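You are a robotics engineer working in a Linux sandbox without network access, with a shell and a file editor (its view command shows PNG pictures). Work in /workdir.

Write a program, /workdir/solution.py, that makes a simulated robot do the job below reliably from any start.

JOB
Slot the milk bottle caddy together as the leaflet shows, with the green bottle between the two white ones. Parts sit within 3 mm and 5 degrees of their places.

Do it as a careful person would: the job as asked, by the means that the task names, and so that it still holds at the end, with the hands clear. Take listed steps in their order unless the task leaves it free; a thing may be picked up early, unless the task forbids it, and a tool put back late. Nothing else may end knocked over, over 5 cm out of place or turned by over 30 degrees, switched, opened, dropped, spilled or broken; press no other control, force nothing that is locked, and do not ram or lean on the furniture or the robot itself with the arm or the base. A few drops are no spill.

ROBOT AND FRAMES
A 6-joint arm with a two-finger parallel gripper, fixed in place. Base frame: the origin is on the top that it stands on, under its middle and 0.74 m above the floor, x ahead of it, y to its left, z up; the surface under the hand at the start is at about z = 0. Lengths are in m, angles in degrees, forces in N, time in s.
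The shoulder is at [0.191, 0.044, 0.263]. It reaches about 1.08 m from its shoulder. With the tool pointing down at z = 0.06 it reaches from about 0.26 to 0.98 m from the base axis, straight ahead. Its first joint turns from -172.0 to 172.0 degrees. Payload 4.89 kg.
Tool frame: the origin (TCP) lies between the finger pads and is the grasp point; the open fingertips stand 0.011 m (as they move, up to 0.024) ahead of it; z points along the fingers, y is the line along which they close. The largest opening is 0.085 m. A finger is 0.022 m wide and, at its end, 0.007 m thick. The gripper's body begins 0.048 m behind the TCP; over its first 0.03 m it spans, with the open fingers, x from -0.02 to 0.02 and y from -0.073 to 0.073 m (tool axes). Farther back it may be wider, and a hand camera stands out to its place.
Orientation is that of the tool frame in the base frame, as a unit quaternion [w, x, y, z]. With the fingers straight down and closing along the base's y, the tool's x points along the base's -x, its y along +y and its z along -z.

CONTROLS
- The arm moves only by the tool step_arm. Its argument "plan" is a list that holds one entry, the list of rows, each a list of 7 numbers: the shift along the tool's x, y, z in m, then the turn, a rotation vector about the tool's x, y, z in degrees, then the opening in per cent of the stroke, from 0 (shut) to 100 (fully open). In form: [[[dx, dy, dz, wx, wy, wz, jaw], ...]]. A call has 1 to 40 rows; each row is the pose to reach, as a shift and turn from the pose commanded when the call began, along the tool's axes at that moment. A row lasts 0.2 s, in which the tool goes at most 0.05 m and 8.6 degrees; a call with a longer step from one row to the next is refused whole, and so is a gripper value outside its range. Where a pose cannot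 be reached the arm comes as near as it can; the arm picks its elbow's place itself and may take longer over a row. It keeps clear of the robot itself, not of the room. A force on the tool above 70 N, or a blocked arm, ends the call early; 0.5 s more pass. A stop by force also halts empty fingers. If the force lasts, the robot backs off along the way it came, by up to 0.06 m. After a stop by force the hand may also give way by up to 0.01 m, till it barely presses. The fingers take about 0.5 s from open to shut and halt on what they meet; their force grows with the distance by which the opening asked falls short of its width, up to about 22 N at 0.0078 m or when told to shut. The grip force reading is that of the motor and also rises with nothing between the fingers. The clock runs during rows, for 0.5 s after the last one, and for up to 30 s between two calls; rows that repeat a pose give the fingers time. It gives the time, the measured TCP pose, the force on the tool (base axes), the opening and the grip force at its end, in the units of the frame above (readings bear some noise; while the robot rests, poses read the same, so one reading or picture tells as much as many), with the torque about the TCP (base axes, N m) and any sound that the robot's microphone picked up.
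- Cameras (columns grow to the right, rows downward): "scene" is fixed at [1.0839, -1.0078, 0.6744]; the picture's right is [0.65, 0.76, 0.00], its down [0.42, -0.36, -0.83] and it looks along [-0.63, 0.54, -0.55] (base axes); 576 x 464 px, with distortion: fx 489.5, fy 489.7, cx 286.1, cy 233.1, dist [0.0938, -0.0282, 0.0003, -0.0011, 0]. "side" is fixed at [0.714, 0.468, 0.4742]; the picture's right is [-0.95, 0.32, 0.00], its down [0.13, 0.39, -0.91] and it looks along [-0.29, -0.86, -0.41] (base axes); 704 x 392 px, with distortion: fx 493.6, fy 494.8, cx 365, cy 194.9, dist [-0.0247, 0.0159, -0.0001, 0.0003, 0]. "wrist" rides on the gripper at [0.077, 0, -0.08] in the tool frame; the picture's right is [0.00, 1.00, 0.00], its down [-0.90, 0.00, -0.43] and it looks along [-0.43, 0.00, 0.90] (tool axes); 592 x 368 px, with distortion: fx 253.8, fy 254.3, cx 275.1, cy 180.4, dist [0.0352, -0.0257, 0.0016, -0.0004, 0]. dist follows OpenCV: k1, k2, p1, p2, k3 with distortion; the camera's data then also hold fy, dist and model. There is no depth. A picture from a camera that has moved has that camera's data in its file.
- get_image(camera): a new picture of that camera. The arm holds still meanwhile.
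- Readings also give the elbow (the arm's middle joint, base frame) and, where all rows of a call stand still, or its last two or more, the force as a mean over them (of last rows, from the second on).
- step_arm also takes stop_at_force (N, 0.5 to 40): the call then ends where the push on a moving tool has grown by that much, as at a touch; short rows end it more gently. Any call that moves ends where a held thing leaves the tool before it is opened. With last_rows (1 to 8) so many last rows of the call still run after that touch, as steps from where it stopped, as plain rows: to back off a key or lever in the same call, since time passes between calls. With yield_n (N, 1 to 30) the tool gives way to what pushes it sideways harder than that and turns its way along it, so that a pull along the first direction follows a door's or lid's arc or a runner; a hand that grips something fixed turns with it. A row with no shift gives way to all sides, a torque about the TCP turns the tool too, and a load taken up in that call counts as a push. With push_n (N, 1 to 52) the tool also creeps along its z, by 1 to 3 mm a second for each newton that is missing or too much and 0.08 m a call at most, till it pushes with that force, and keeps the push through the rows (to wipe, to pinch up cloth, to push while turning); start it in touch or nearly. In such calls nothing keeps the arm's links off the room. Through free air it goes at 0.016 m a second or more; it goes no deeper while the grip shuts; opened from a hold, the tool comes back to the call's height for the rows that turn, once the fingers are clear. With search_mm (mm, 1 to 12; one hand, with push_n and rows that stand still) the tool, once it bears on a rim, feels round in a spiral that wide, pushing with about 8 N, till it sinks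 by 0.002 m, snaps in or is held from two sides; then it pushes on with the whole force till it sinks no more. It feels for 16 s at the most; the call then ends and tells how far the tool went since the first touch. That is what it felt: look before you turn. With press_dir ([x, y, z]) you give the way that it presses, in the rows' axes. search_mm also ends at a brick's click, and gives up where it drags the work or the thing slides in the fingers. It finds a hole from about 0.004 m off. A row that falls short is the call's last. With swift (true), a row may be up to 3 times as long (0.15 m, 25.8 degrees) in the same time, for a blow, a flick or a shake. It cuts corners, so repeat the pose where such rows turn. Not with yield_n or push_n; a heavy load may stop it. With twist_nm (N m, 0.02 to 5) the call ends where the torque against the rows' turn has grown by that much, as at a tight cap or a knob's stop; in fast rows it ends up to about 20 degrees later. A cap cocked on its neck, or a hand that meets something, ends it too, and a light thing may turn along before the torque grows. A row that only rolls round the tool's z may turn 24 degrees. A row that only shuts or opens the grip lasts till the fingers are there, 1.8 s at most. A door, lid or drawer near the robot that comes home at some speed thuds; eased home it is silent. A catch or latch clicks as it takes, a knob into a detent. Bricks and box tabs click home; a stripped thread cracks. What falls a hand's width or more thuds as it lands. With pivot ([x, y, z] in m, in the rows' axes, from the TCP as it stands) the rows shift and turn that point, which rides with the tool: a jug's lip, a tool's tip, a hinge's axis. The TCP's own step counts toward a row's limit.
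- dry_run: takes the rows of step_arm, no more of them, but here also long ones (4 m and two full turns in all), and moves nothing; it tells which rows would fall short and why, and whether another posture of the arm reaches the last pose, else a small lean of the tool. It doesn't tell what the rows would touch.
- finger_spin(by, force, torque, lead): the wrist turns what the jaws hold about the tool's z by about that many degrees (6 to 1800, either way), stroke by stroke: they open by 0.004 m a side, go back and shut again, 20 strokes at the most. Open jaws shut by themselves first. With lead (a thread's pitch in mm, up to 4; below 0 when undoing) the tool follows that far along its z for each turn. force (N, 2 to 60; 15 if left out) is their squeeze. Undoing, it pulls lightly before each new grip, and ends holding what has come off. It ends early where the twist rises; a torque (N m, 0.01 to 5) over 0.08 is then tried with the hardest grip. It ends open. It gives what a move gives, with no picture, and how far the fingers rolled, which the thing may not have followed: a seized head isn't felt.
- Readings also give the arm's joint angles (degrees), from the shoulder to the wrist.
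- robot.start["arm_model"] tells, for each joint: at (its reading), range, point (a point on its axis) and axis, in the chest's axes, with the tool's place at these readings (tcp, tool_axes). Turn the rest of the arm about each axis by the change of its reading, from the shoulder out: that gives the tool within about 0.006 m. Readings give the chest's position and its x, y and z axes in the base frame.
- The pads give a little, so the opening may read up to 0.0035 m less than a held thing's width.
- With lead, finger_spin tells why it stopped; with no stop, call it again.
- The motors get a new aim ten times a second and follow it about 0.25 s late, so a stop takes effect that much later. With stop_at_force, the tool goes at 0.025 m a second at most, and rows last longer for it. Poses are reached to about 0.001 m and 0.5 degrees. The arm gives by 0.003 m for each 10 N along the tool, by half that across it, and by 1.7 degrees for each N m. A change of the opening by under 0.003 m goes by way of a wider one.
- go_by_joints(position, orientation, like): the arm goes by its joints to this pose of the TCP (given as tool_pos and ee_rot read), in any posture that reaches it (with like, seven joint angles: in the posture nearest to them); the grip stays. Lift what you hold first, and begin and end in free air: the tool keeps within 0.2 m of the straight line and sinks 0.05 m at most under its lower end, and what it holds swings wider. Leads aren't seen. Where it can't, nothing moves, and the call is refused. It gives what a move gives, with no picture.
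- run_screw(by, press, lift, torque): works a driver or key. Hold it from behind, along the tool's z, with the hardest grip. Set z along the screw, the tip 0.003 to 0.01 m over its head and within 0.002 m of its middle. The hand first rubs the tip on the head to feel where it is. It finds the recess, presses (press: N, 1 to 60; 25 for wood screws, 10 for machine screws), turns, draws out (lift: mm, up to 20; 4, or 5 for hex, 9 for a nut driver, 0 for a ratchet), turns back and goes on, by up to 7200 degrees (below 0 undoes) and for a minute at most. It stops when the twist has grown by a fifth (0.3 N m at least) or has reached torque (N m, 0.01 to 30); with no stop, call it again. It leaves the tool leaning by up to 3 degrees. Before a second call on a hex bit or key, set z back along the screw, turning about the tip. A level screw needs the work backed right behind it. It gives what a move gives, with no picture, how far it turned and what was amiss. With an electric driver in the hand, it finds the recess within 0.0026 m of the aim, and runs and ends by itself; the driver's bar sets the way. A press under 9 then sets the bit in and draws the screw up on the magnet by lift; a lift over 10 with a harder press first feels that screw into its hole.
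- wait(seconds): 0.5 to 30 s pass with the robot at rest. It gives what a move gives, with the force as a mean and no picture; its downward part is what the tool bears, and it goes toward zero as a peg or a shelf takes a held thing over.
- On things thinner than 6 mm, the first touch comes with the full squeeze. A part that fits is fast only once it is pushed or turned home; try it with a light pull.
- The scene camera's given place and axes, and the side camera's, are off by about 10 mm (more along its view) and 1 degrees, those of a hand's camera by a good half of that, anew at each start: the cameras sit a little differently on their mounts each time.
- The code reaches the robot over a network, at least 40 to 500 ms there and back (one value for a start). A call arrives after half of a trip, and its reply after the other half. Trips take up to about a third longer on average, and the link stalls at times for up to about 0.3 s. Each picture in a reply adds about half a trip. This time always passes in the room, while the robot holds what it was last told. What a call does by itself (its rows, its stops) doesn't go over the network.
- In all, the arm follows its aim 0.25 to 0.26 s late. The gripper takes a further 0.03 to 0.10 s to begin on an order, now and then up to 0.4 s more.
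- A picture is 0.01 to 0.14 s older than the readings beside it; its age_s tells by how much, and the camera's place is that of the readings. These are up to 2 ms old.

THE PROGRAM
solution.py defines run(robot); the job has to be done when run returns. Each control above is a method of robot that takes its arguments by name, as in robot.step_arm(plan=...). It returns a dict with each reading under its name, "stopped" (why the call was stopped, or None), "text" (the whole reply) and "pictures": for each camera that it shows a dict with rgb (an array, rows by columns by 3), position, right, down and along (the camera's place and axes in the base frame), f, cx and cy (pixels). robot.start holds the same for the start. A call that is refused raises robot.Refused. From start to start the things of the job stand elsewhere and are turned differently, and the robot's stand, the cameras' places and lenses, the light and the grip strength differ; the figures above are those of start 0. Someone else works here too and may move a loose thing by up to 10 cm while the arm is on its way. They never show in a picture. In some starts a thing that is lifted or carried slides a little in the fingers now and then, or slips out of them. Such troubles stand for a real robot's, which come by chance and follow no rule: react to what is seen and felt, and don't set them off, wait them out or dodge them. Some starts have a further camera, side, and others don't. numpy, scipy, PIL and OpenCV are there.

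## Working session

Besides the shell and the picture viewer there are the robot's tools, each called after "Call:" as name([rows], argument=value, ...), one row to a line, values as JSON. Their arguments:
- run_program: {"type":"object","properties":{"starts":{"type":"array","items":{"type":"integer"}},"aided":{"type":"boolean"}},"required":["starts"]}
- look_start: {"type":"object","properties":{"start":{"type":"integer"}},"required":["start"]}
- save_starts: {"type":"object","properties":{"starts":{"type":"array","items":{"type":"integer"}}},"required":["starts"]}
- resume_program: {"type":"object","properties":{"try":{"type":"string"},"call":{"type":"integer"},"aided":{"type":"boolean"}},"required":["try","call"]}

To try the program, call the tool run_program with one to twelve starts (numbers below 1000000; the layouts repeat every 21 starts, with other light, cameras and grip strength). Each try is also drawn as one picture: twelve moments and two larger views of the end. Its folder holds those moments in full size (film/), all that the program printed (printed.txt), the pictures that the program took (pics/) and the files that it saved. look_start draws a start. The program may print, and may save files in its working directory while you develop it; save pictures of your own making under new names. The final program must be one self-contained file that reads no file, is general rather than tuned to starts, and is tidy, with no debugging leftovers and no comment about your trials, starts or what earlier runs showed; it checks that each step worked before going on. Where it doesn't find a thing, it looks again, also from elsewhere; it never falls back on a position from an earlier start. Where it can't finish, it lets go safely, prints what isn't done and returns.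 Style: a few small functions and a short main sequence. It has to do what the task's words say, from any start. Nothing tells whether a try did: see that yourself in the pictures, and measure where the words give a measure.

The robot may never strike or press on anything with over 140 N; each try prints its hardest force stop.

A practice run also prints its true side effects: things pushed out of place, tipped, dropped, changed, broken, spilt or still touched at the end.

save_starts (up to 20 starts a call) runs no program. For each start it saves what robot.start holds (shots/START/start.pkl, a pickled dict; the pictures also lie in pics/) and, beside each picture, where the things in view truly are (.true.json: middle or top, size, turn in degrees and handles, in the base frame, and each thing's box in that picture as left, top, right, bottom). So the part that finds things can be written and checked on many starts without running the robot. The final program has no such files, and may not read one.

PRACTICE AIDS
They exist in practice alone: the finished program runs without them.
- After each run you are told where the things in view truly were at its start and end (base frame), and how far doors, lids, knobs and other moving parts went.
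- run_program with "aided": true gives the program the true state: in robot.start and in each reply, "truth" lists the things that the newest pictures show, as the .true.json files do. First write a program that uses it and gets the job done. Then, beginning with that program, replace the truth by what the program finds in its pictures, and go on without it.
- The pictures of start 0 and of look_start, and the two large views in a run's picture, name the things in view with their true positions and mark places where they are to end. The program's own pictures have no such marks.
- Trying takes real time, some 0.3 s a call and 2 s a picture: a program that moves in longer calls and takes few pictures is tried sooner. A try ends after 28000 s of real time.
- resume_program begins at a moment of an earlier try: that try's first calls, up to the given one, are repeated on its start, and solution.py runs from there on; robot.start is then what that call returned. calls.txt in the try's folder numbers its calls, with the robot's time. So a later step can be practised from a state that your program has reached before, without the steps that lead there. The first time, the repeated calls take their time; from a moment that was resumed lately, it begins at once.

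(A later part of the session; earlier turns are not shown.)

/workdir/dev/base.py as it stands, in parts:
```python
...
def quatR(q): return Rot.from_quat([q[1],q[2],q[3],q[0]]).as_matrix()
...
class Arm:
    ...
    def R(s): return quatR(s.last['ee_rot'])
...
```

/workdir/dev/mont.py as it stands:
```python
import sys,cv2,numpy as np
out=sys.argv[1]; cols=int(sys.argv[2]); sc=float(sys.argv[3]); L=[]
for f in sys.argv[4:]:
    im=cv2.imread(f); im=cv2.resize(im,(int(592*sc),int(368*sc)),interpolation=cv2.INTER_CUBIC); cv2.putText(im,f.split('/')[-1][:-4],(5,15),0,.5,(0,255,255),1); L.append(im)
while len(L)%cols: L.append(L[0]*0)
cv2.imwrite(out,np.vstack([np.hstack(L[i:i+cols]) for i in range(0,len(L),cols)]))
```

View /tmp/a.png

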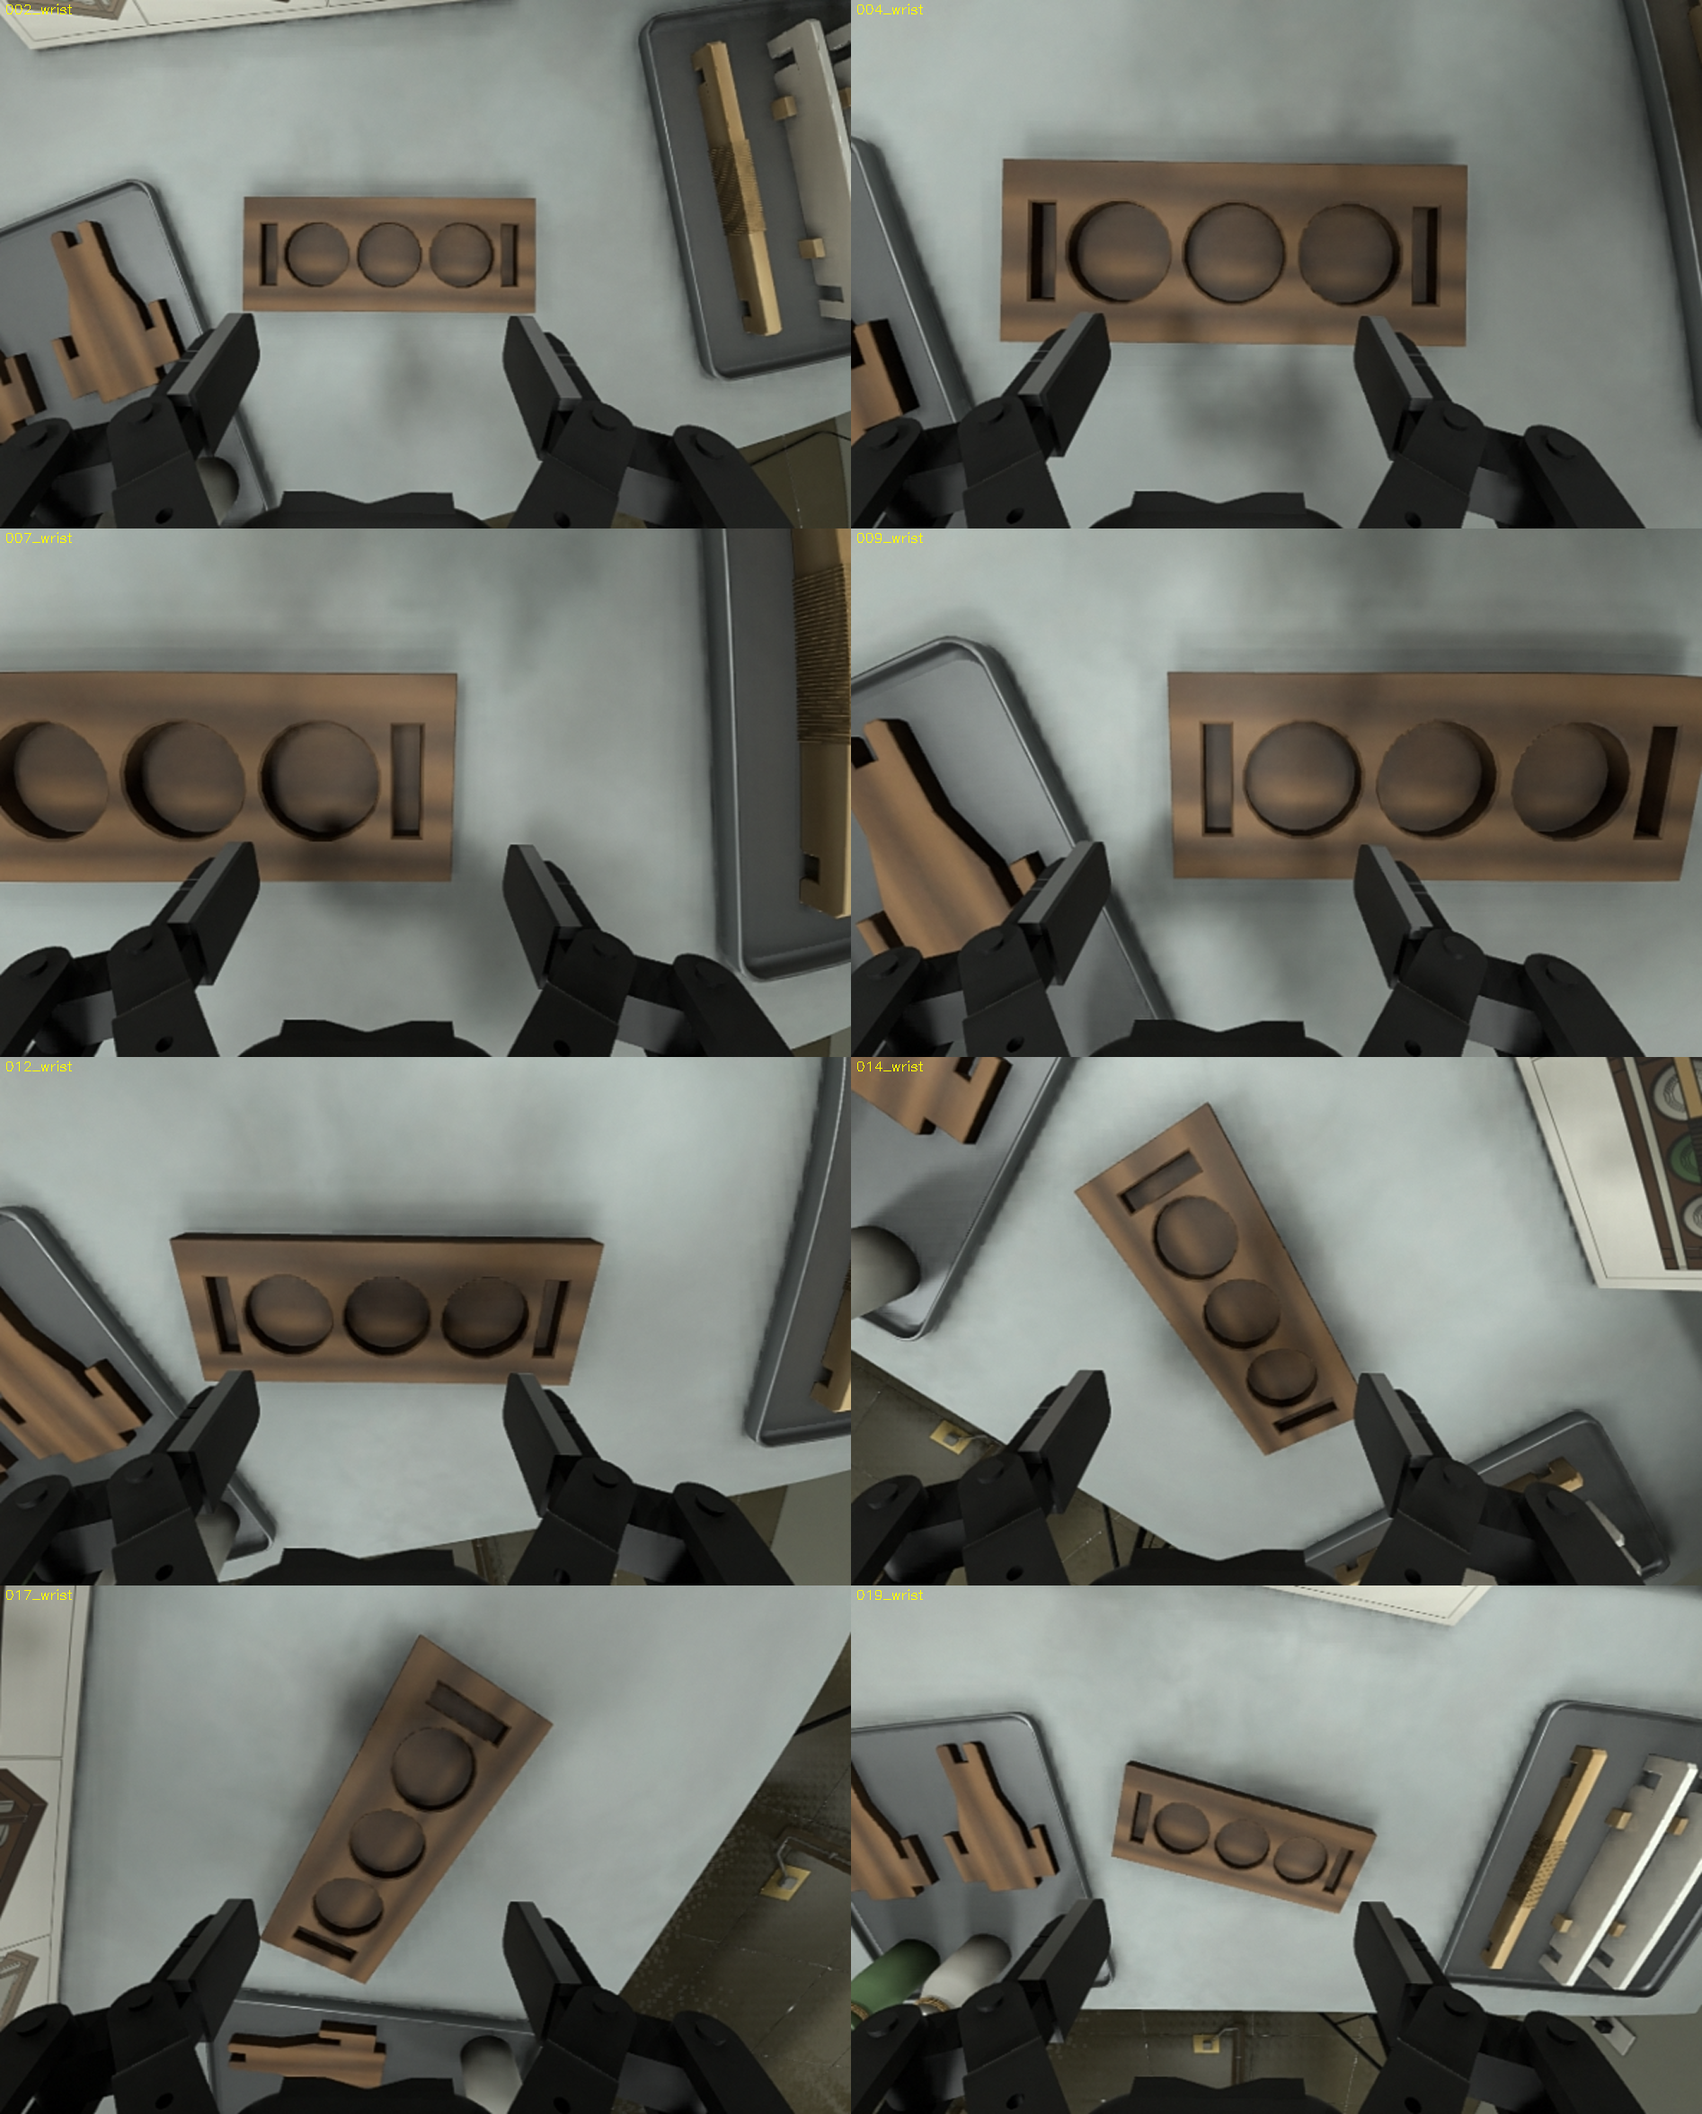

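```bash
cd /workdir; python3 dev/mont.py /tmp/a.png 2 1.5 $(ls runs/003_start7/pics/*wrist.png | tail -n +10 | head -10);  python3 dev/mont.py /tmp/b.png 2 1.5 $(ls runs/003_start7/pics/*wrist.png | tail -n +21)
```

```text
(no output)
```

View /tmp/a.png

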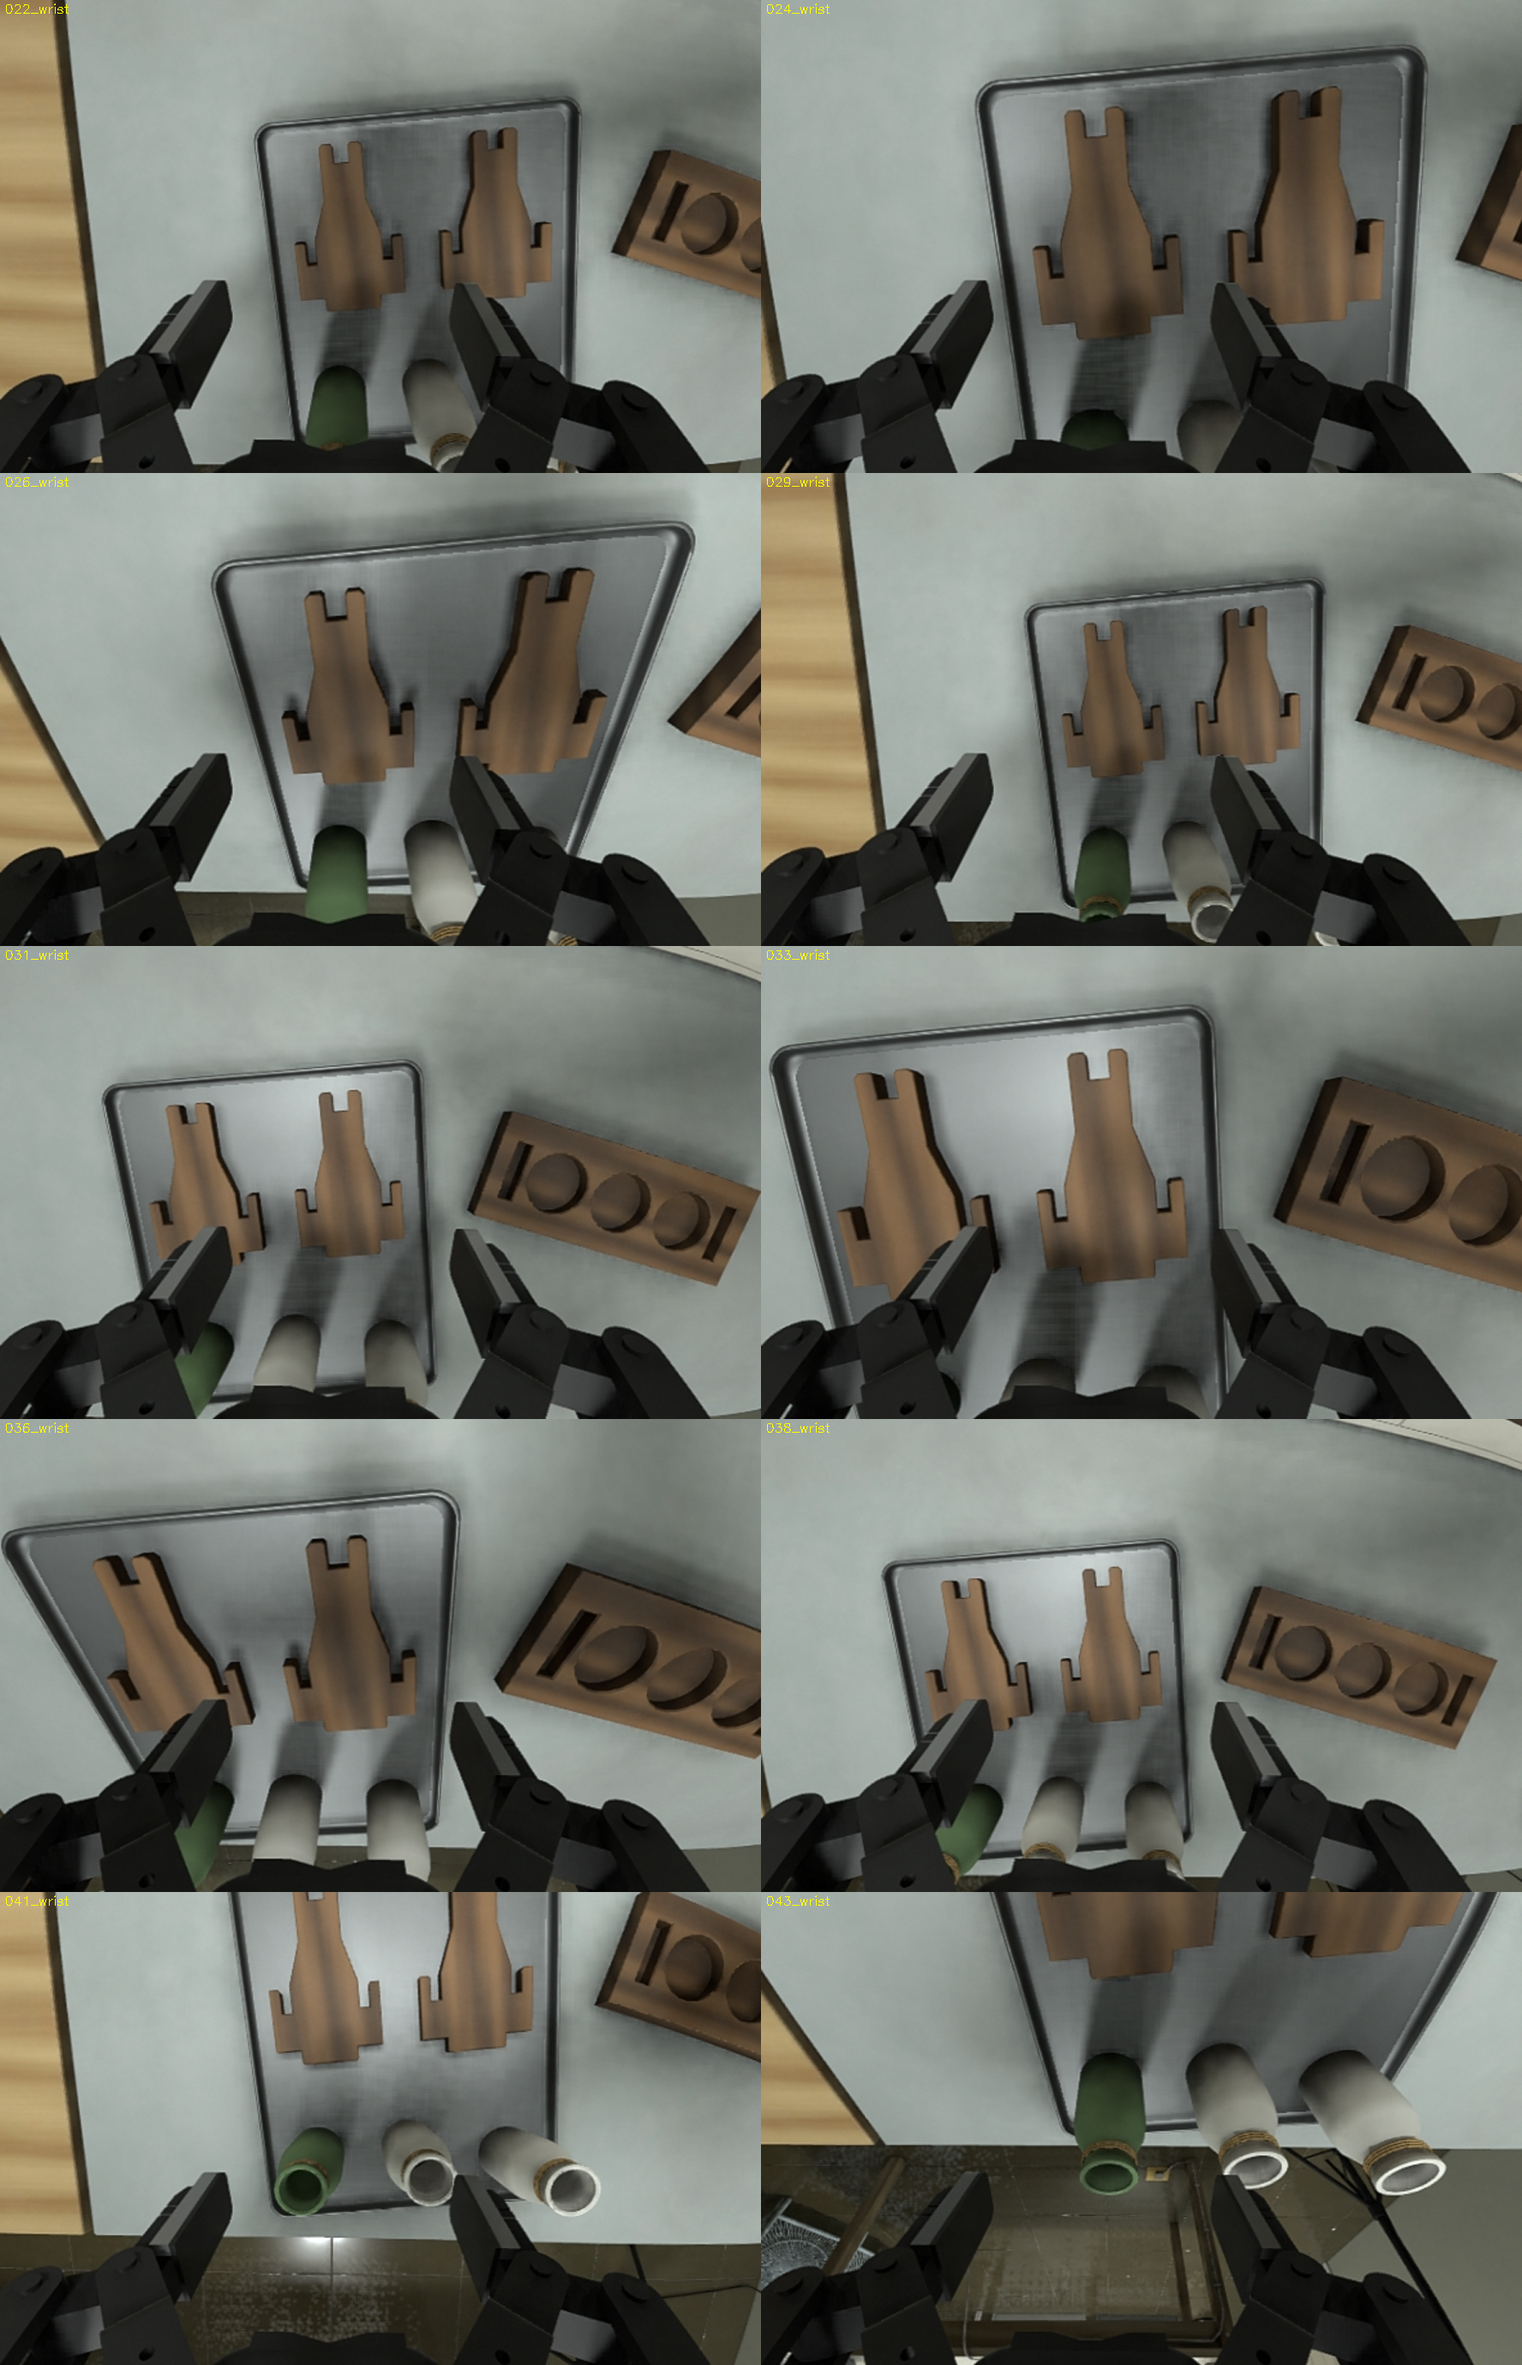

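View /tmp/b.png

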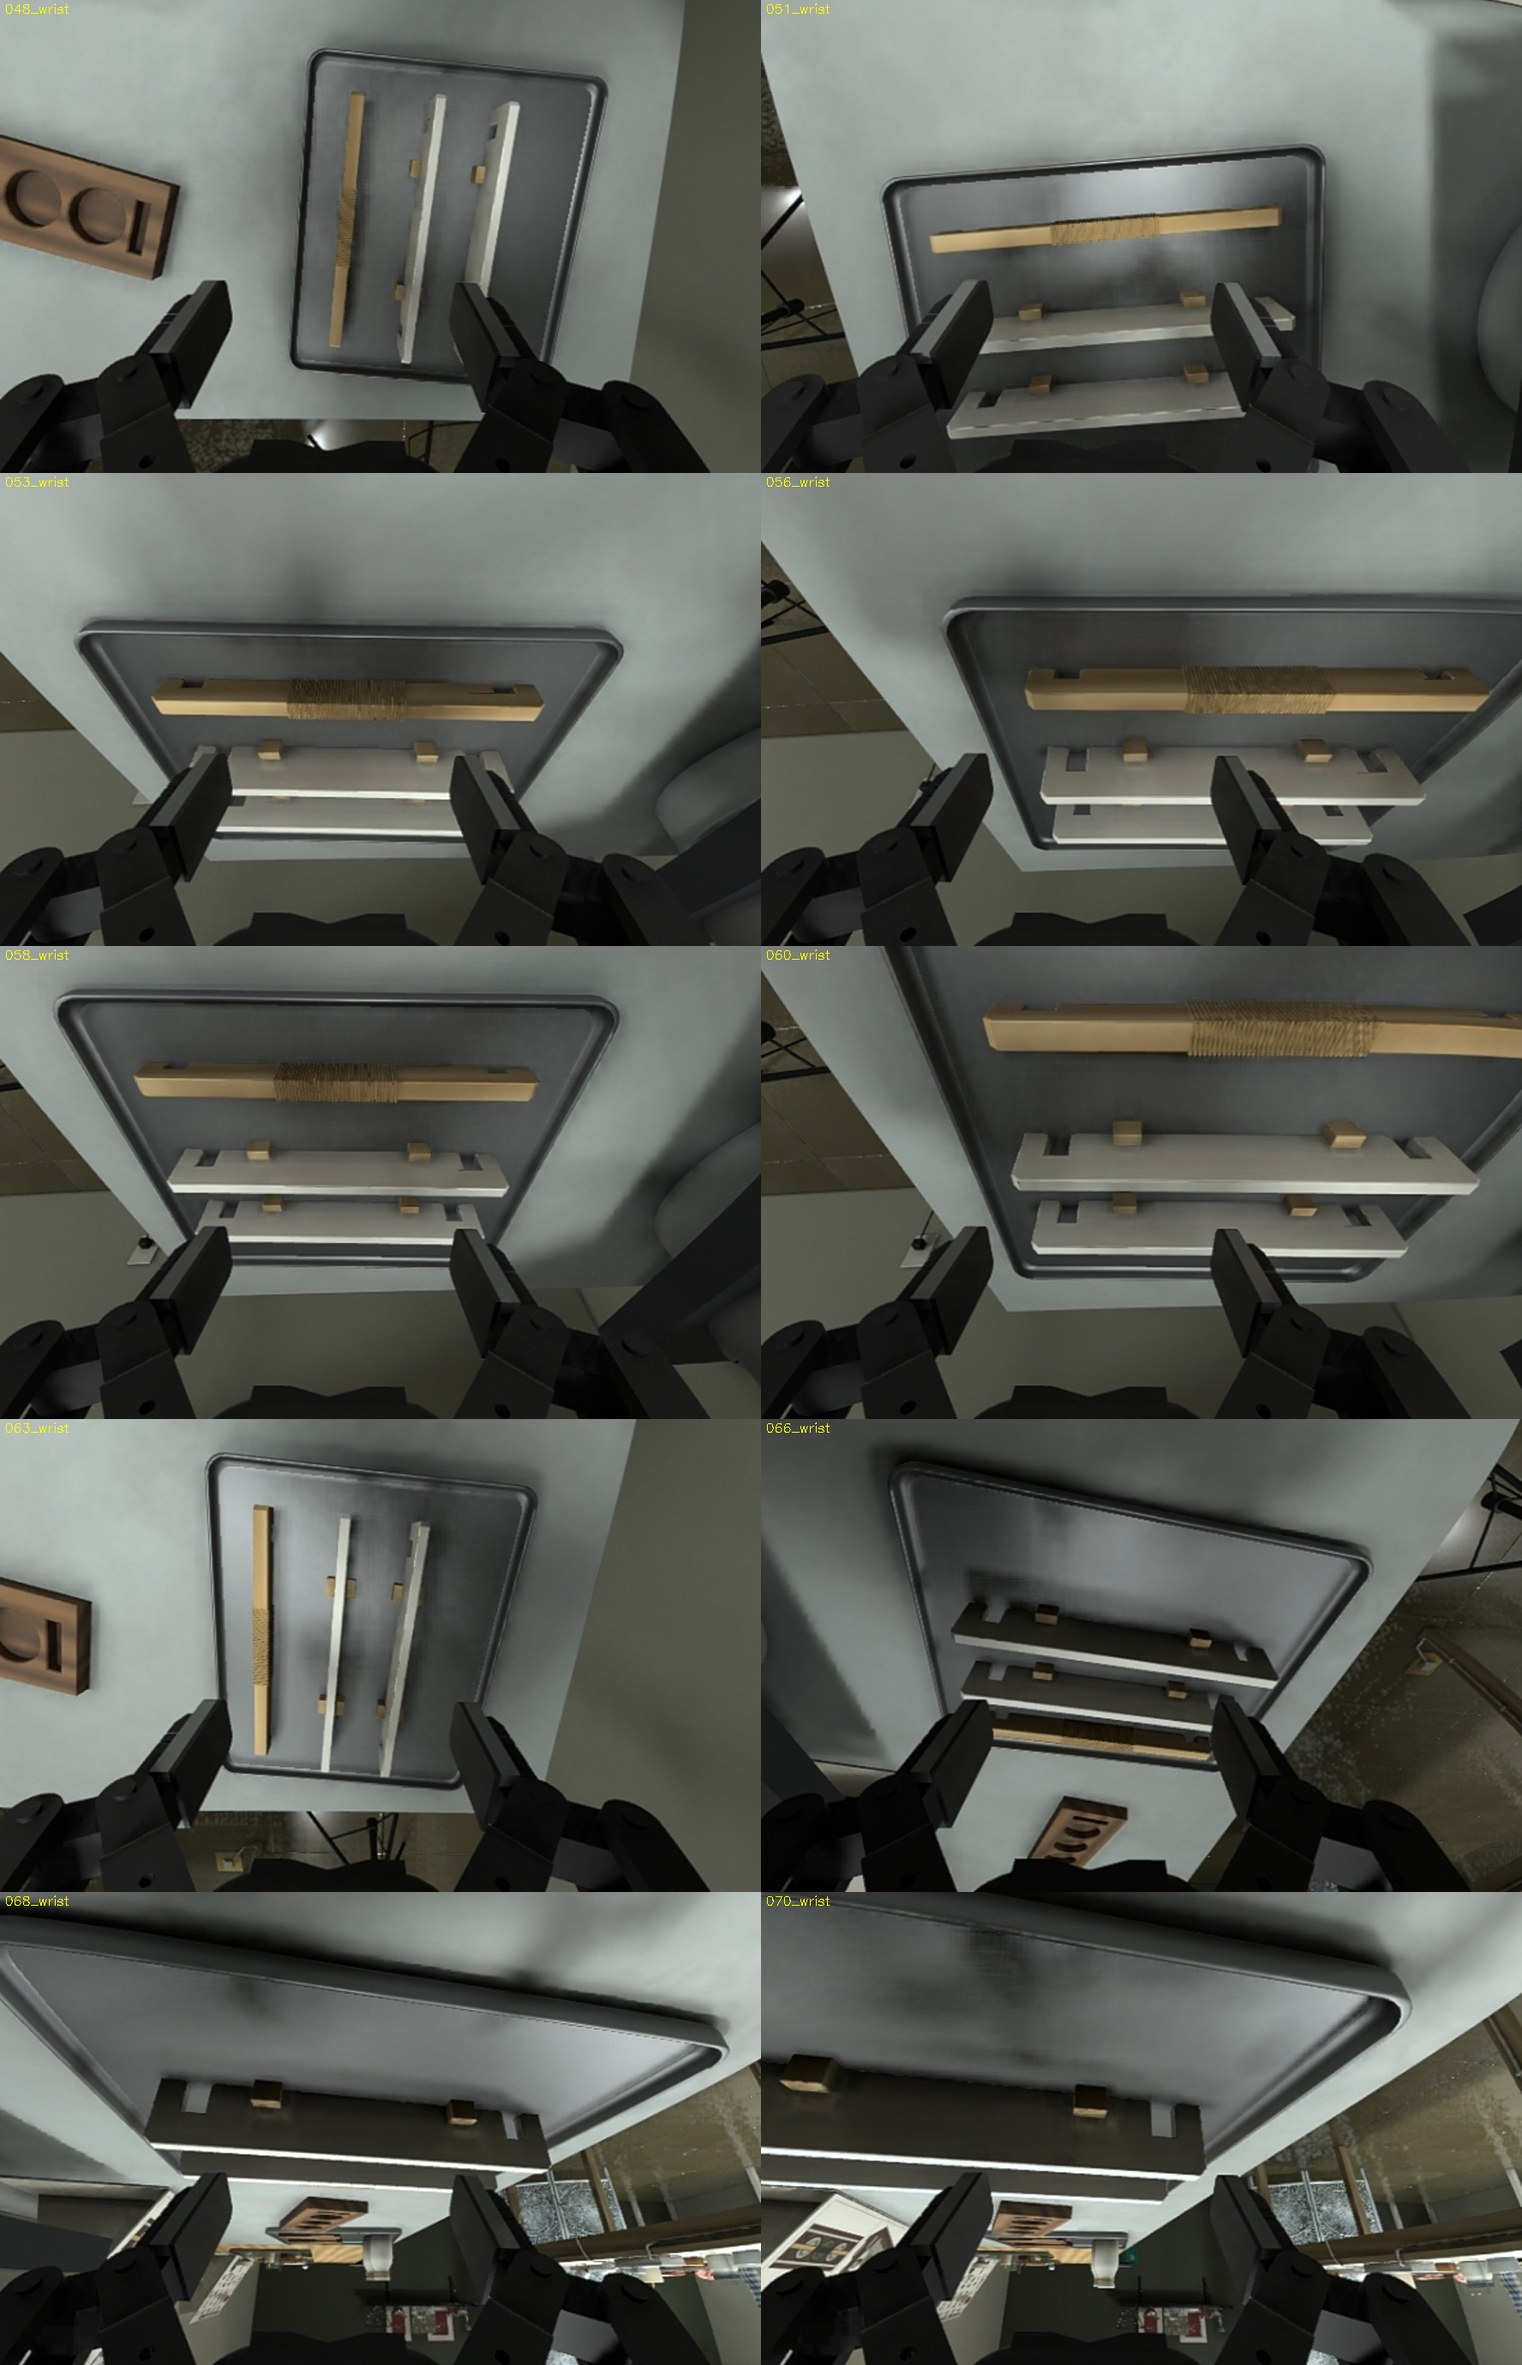

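```bash
cd /workdir; cat > /tmp/c.py <<'E'
import sys; sys.path.insert(0,'dev')
from base import *
np.set_printoptions(precision=4,suppress=True,linewidth=200)
L=pickle.load(open('runs/003_start7/log.pkl','rb'))
print({k:v for k,v in L[0][2].items() if k not in('pictures','truth')}, {k:v for k,v in L[0][2]['pictures']['wrist'].items() if k!='rgb'})
print(L[0][3].keys())
for tag,cam,r,last in L:
    c=r['pictures']['wrist']; R=quatR(last['ee_rot']); p=np.array(last['tool_pos'])
    Rc=np.array([c['right'],c['down'],c['along']]).T
    M=R.T@Rc
    print(tag,R.T@(c['position']-p)*1000,Rot.from_matrix(M).as_euler('zyx',degrees=True),c['age_s'])
for s in range(20):
    try: d=pickle.load(open(f'shots/{s}/start.pkl','rb'))
    except: continue
    c=d['pictures']['wrist']; R=quatR(d['ee_rot']); p=np.array(d['tool_pos'])
    Rc=np.array([c['right'],c['down'],c['along']]).T
    print(s,R.T@(c['position']-p)*1000,Rot.from_matrix(R.T@Rc).as_euler('zyx',degrees=True),c['f'],c['fy'],c['cx'],c['cy'],c['dist'])
E
python3 /tmp/c.py
```

```text
{'stopped': None, 'text': 'taken', 'taken': ''} {'position': array([ 0.3662, -0.4176,  0.3079]), 'right': array([ 0.2773,  0.9608, -0.0026]), 'down': array([ 0.9608, -0.2773, -0.0045]), 'along': array([-0.0051, -0.0012, -1.    ]), 'f': 253.8, 'cx': 275.1, 'cy': 180.4, 'fy': 254.3, 'dist': array([ 0.0352, -0.0257,  0.0016, -0.0004,  0.    ]), 'model': 'radial', 'age_s': 0.046}
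dict_keys(['stopped', 'text', 't', 'tool_pos', 'ee_rot', 'ft_force', 'wrist_torque', 'finger_gap', 'grasp_force', 'joint angles', 'elbow', "joints allow a turn about the tool's z of", 'chest position', 'chest axes', 'truth'])
floor [ 76.4193   0.0116 -80.2539] [ 89.971  -25.5171  -0.0044] 0.046
floor [ 76.6737  -0.366  -80.4974] [ 89.9447 -25.5595  -0.0899] 0.036
floor [ 76.016   -0.0303 -80.3298] [ 90.0543 -25.4033  -0.0124] 0.023
floor [ 76.1065   0.2998 -79.9347] [ 89.9956 -25.4407   0.0166] 0.018
floor [ 75.9742   0.0365 -80.0801] [ 89.9925 -25.3683   0.0578] 0.031
floor [ 76.3173  -0.6491 -79.7463] [ 90.1036 -25.5047   0.0067] 0.034
floor [ 76.4557   0.4434 -79.8456] [ 89.9415 -25.4264  -0.0639] 0.025
floor [ 75.7424  -0.0098 -79.9966] [ 90.1394 -25.3371  -0.016 ] 0.04
board [ 75.9791  -0.0921 -80.0911] [ 90.0427 -25.3908  -0.0189] 0.015
board [ 75.8562  -0.2925 -80.0223] [ 89.9918 -25.3954  -0.0326] 0.038
board [ 75.5285  -0.252  -80.1685] [ 89.9963 -25.3257  -0.0968] 0.027
board [ 76.0522  -0.2789 -80.2857] [ 90.1106 -25.4278  -0.1085] 0.044
board [ 75.8242  -0.6841 -80.2444] [ 90.0202 -25.4773  -0.1568] 0.024
board [ 75.912    0.1353 -80.2145] [ 90.0567 -25.4253  -0.0537] 0.034
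board [ 75.6558  -0.4384 -79.9035] [ 90.0566 -25.477   -0.0898] 0.017
board [ 75.8979  -0.4128 -80.1205] [ 89.9703 -25.4195  -0.1362] 0.034
bottle [ 76.5631  -0.1903 -80.2236] [ 90.1055 -25.3944  -0.1007] 0.032
bottle [ 75.7063   0.1784 -79.5792] [ 90.0703 -25.4885  -0.0635] 0.04
over [ 75.807   -0.6792 -80.1442] [ 90.0022 -25.4627  -0.214 ] 0.03
handle [ 76.1566  -0.5401 -80.3551] [ 89.9679 -25.4603  -0.1759] 0.037
handle [ 76.9182  -0.8321 -80.0582] [ 90.0302 -25.5931  -0.037 ] 0.017
handle [ 76.7477  -0.7621 -79.7099] [ 90.1088 -25.5121   0.1047] 0.041
handle [ 77.0006  -0.7618 -80.014 ] [ 90.0822 -25.5262   0.0657] 0.044
handle [ 77.2043  -1.0635 -79.9324] [ 90.0455 -25.5678  -0.16  ] 0.021
handle [ 76.9754  -0.9704 -79.8405] [ 90.0385 -25.6132   0.0899] 0.037
handle [ 75.6593  -0.3328 -80.1515] [ 90.0018 -25.4477  -0.065 ] 0.043
rail [ 76.7383   0.5655 -79.7507] [ 89.8681 -25.4545  -0.0053] 0.016
rail [ 76.7198   0.8783 -79.6923] [ 89.9801 -25.3983   0.0985] 0.027
rail [ 76.9168   0.627  -79.8685] [ 89.9514 -25.4582  -0.0088] 0.047
0 [ 77.   -0.8 -79.8] [ 89.8965 -25.599   -0.0697] 253.8 254.3 275.1 180.4 [ 0.0352 -0.0257  0.0016 -0.0004  0.    ]
1 [ 77.7978  -1.1556 -79.6   ] [ 89.899  -25.4553  -0.0879] 253.8 254.3 275.1 180.4 [ 0.0352 -0.0257  0.0016 -0.0004  0.    ]
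3 [ 76.1002   0.0478 -80.    ] [ 89.8515 -25.5479  -0.002 ] 253.8 254.3 275.1 180.4 [ 0.0352 -0.0257  0.0016 -0.0004  0.    ]
4 [ 76.298   -1.0526 -78.7   ] [ 89.9307 -25.4171   0.0426] 253.8 254.3 275.1 180.4 [ 0.0352 -0.0257  0.0016 -0.0004  0.    ]
5 [ 76.1994  -0.3524 -79.9   ] [ 89.8558 -25.3967   0.0016] 253.8 254.3 275.1 180.4 [ 0.0352 -0.0257  0.0016 -0.0004  0.    ]
6 [ 76.9022   1.0462 -79.7   ] [ 89.8927 -25.4736   0.0731] 253.8 254.3 275.1 180.4 [ 0.0352 -0.0257  0.0016 -0.0004  0.    ]
7 [ 76.0998  -0.1522 -80.    ] [ 89.9877 -25.4298  -0.065 ] 253.8 254.3 275.1 180.4 [ 0.0352 -0.0257  0.0016 -0.0004  0.    ]
8 [ 76.4   0.6 -79.8] [ 90.0255 -25.4274   0.0029] 253.8 254.3 275.1 180.4 [ 0.0352 -0.0257  0.0016 -0.0004  0.    ]
9 [ 76.6986  -0.7534 -79.9   ] [ 89.8958 -25.4864   0.0461] 253.8 254.3 275.1 180.4 [ 0.0352 -0.0257  0.0016 -0.0004  0.    ]
10 [ 77.4   0.6 -80. ] [ 89.997  -25.4094   0.0149] 253.8 254.3 275.1 180.4 [ 0.0352 -0.0257  0.0016 -0.0004  0.    ]
11 [ 76.901    0.4462 -79.9   ] [ 90.0554 -25.4811   0.0742] 253.8 254.3 275.1 180.4 [ 0.0352 -0.0257  0.0016 -0.0004  0.    ]
12 [ 77.6  -0.4 -80.1] [ 90.0347 -25.4555  -0.0228] 253.8 254.3 275.1 180.4 [ 0.0352 -0.0257  0.0016 -0.0004  0.    ]
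13 [ 76.7   0.8 -79.9] [ 89.9874 -25.417   -0.0841] 253.8 254.3 275.1 180.4 [ 0.0352 -0.0257  0.0016 -0.0004  0.    ]
14 [ 76.001   0.448 -80.1  ] [ 89.8953 -25.5451  -0.0504] 253.8 254.3 275.1 180.4 [ 0.0352 -0.0257  0.0016 -0.0004  0.    ]
15 [ 77.0992  -0.4542 -80.2   ] [ 89.9105 -25.453   -0.034 ] 253.8 254.3 275.1 180.4 [ 0.0352 -0.0257  0.0016 -0.0004  0.    ]
16 [ 76.2006   0.2476 -80.2   ] [ 89.9875 -25.4426  -0.0558] 253.8 254.3 275.1 180.4 [ 0.0352 -0.0257  0.0016 -0.0004  0.    ]
17 [ 77.5994  -0.3552 -79.8   ] [ 89.852  -25.4478  -0.0408] 253.8 254.3 275.1 180.4 [ 0.0352 -0.0257  0.0016 -0.0004  0.    ]
18 [ 76.2006   0.2476 -80.    ] [ 89.9875 -25.5042  -0.0559] 253.8 254.3 275.1 180.4 [ 0.0352 -0.0257  0.0016 -0.0004  0.    ]
19 [ 76.9  -0.7 -78.2] [ 90.0449 -25.4734   0.0251] 253.8 254.3 275.1 180.4 [ 0.0352 -0.0257  0.0016 -0.0004  0.    ]
```

```bash
cd /workdir; python3 -c "
import cv2,numpy as np
a=cv2.imread('runs/003_start7/pics/009_wrist.png')[90:250,210:370]
b=cv2.imread('runs/003_start7/pics/033_wrist.png')[70:270,190:350]
def ch(a):
    f=a.astype(float); return cv2.cvtColor(np.clip((f[...,2]-f[...,0])*3+40,0,255).astype(np.uint8),cv2.COLOR_GRAY2BGR)
im=np.vstack([np.hstack([a,ch(a)]),np.hstack([b,ch(b)])])
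cv2.imwrite('/tmp/a.png',cv2.resize(im,None,fx=4.5,fy=4.5,interpolation=cv2.INTER_NEAREST))
"
```

```text
(no output)
```

View /tmp/a.png

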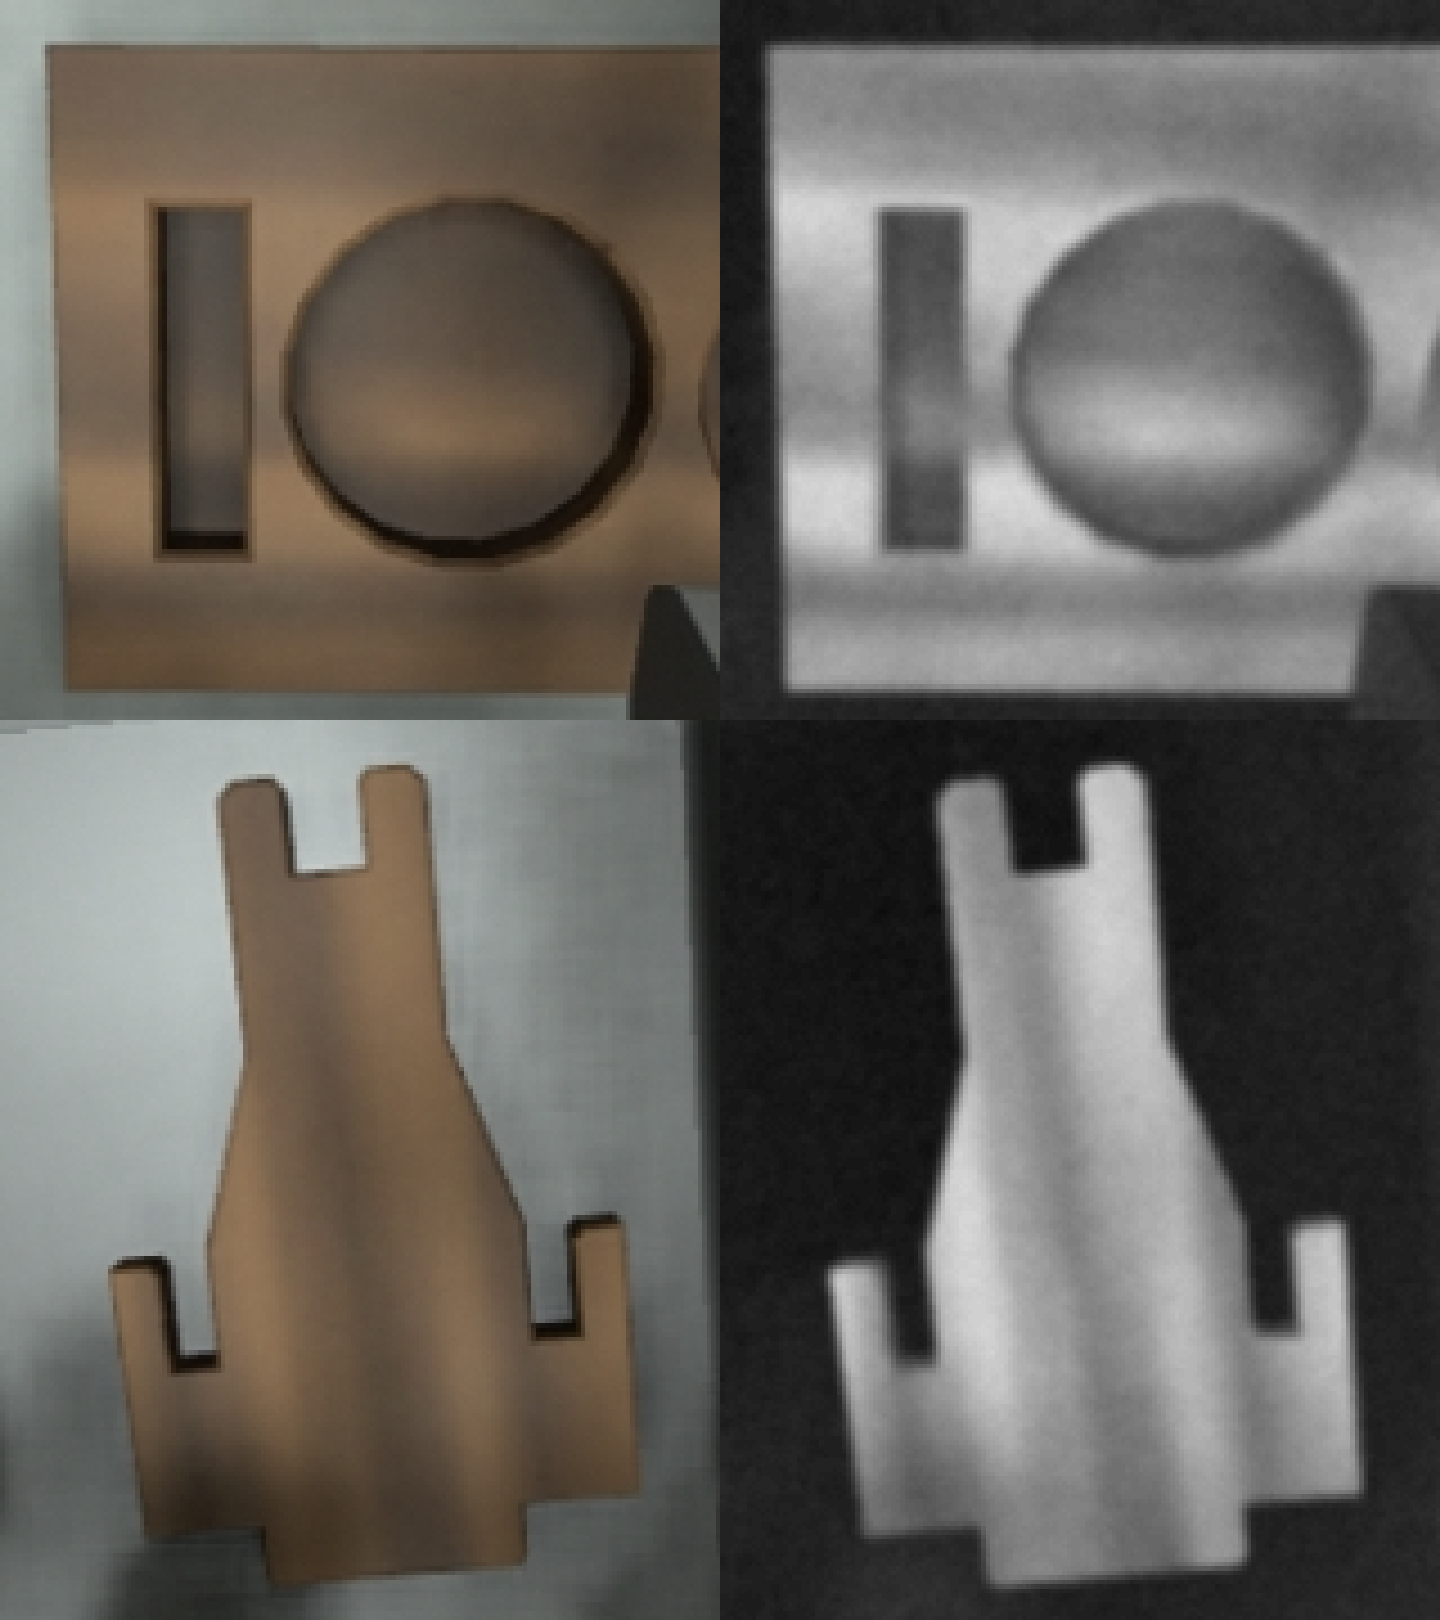

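```bash
cd /workdir; cat > dev/vis0.py <<'E'
import sys; sys.path.insert(0,'/workdir/dev')
from base import *
import cv2
from scipy.optimize import least_squares
from scipy.ndimage import map_coordinates, gaussian_filter
np.set_printoptions(precision=4,suppress=True,linewidth=200)
RC0=Rot.from_euler('zyx',[90,-25.46,0],degrees=True).as_matrix(); PC0=np.array([0.0765,0,-0.08])
class View:
    def __init__(s,c,last=None,use_tool=False):
        s.c=c; s.R0=np.array([c['right'],c['down'],c['along']]).T; s.p0=np.array(c['position'])
        u,_,vt=np.linalg.svd(s.R0); s.R0=u@vt
        if use_tool:
            R=quatR(last['ee_rot']); s.R0=R@RC0; s.p0=np.array(last['tool_pos'])+R@PC0
        s.rgb=c['rgb'].astype(np.float32)
        s.wood=s.rgb[...,0]-s.rgb[...,2]
    def pose(s,h): return s.R0@Rot.from_rotvec(h[3:6]).as_matrix(), s.p0+s.R0@h[:3]
    def proj(s,X,h):
        R,p=s.pose(h); q=(X-p)@R; x=q[...,0]/q[...,2]; y=q[...,1]/q[...,2]; k1,k2,p1,p2,k3=s.c['dist']
        r=x*x+y*y; g=1+k1*r+k2*r*r
        sc=1+(h[6] if len(h)>6 else 0)
        return np.stack([s.c['cx']+sc*s.c['f']*(x*g+2*p1*x*y+p2*(r+2*x*x)), s.c['cy']+sc*s.c['fy']*(y*g+p1*(r+2*y*y)+2*p2*x*y)],-1)
def samples(poly,step=0.004,margin=0.002):
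    P=[];N=[]
    poly=np.array(poly,float)
    for a,b in zip(poly,np.roll(poly,-1,0)):
        L=np.linalg.norm(b-a); d=(b-a)/L
        if L<2*margin: continue
        for t in np.linspace(margin,L-margin,max(1,int(L/step))): P.append(a+d*t); N.append([d[1],-d[0]])
    return np.array(P),np.array(N)
def search(v,X,Xo,h,rng,chan):
    u=v.proj(X,h); t=v.proj(Xo,h)-u; t/=np.linalg.norm(t,axis=1)[:,None]; n=np.c_[t[:,1],-t[:,0]]
    s=np.arange(-rng-1,rng+1.01,0.25)
    pts=u[:,None]+s[None,:,None]*n[:,None]
    pr=sum(map_coordinates(chan,[pts[...,1]+k*t[:,None,1],pts[...,0]+k*t[:,None,0]],order=1,mode='nearest') for k in(-1,0,1))/3
    return u,n,s,pr
E
cat > /tmp/cal.py <<'E'
import sys; sys.path.insert(0,'/workdir/dev')
from vis0 import *
from scipy.ndimage import gaussian_filter1d
L=pickle.load(open('runs/003_start7/log.pkl','rb'))
for use_tool in (False,True):
  for nh in (6,7):
    V=[View(r['pictures']['wrist'],last,use_tool) for tag,cam,r,last in L]
    V=[V[i] for i in (0,1,2,3,4,5,6,7,11,12,15,18)]
    x=np.r_[0.364,-0.418,np.radians(74),0.018,0,np.zeros(nh)]
    P,N=samples([[-.12,-.047],[.12,-.047],[.12,.047],[-.12,.047]])
    def W(x,P,N):
        c,s=np.cos(x[2]),np.sin(x[2]); R=np.array([[c,-s],[s,c]])
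        return np.c_[(P+N*x[4])@R.T+x[:2],np.full(len(P),x[3])]
    for it,rng in enumerate((14,10,6,3,2,2)):
        M=[]
        for v in V:
            T=np.c_[-N[:,1],N[:,0]]
            u,n,s,pr=search(v,W(x,P,N),W(x,P+T*1e-3,N),x[5:],rng,v.wood)
            g=gaussian_filter1d(pr,3,axis=1,order=1)*4  # n points outward or inward
            sg=np.sign(np.sum(n*(v.proj(W(x,P+N*1e-3,N),x[5:])-u),1))
            g=-g*sg[:,None]
            k=g[:,3:-3].argmax(1)+3; i=np.arange(len(k)); a,b,c=g[i,k-1],g[i,k],g[i,k+1]
            off=s[k]+0.25*0.5*(a-c)/(a-2*b+c-1e-9)
            ok=(b>5)&(u[:,0]>5)&(u[:,0]<586)&(u[:,1]>5)&(u[:,1]<215+100*(abs(u[:,0]-268)<80))
            M.append((ok,(u+n*off[:,None])[ok],n[ok]))
        f=lambda x:[np.sum((v.proj(W(x,P[ok],N[ok]),x[5:])-m)*n,1) for v,(ok,m,n) in zip(V,M)]
        x=least_squares(lambda x:np.concatenate(f(x)),x,loss='cauchy',f_scale=max(0.3,rng/8),x_scale=0.001).x
    print(use_tool,x[:2],np.degrees(x[2]),x[3:5]*1000,x[5:8]*1000,np.degrees(x[8:11]),x[11:])
    print('  ',np.array([np.median(abs(r))*1.48 for r in f(x)]))
    if not use_tool and nh==6: np.save('/tmp/x7.npy',x)
E
python3 /tmp/cal.py
```

```text
False [ 0.3643 -0.4182] 74.23737742394405 [17.1127 -0.0777] [  5.0809   3.9057 -10.4225] [ 0.0329  0.0137 -0.6961] []
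   [0.1697 0.2613 0.1882 0.1407 0.1897 0.102  0.1057 0.2024 0.1228 0.116  0.1193 0.1054]
False [ 0.3643 -0.4182] 74.23798177160218 [17.1064 -0.0765] [  5.082    3.9146 -10.4878] [ 0.0342  0.0137 -0.6972] [0.0003]
   [0.1747 0.2566 0.1865 0.1369 0.1886 0.1022 0.1044 0.2087 0.1342 0.1194 0.1216 0.1007]
True [ 0.3635 -0.4183] 74.21292077664428 [17.2889 -0.0334] [  4.6639   3.3769 -10.8053] [-0.0138  0.082  -0.6219] []
   [0.2017 0.3031 0.2105 0.2054 0.4201 0.1057 0.1448 0.3385 0.228  0.2762 0.4623 0.1323]
True [ 0.3635 -0.4183] 74.214538717181 [17.2828 -0.0307] [  4.6454   3.3993 -10.9324] [-0.0108  0.086  -0.6219] [0.0005]
   [0.1981 0.3077 0.197  0.2233 0.4267 0.1042 0.1423 0.3519 0.2212 0.2728 0.4626 0.1367]
```

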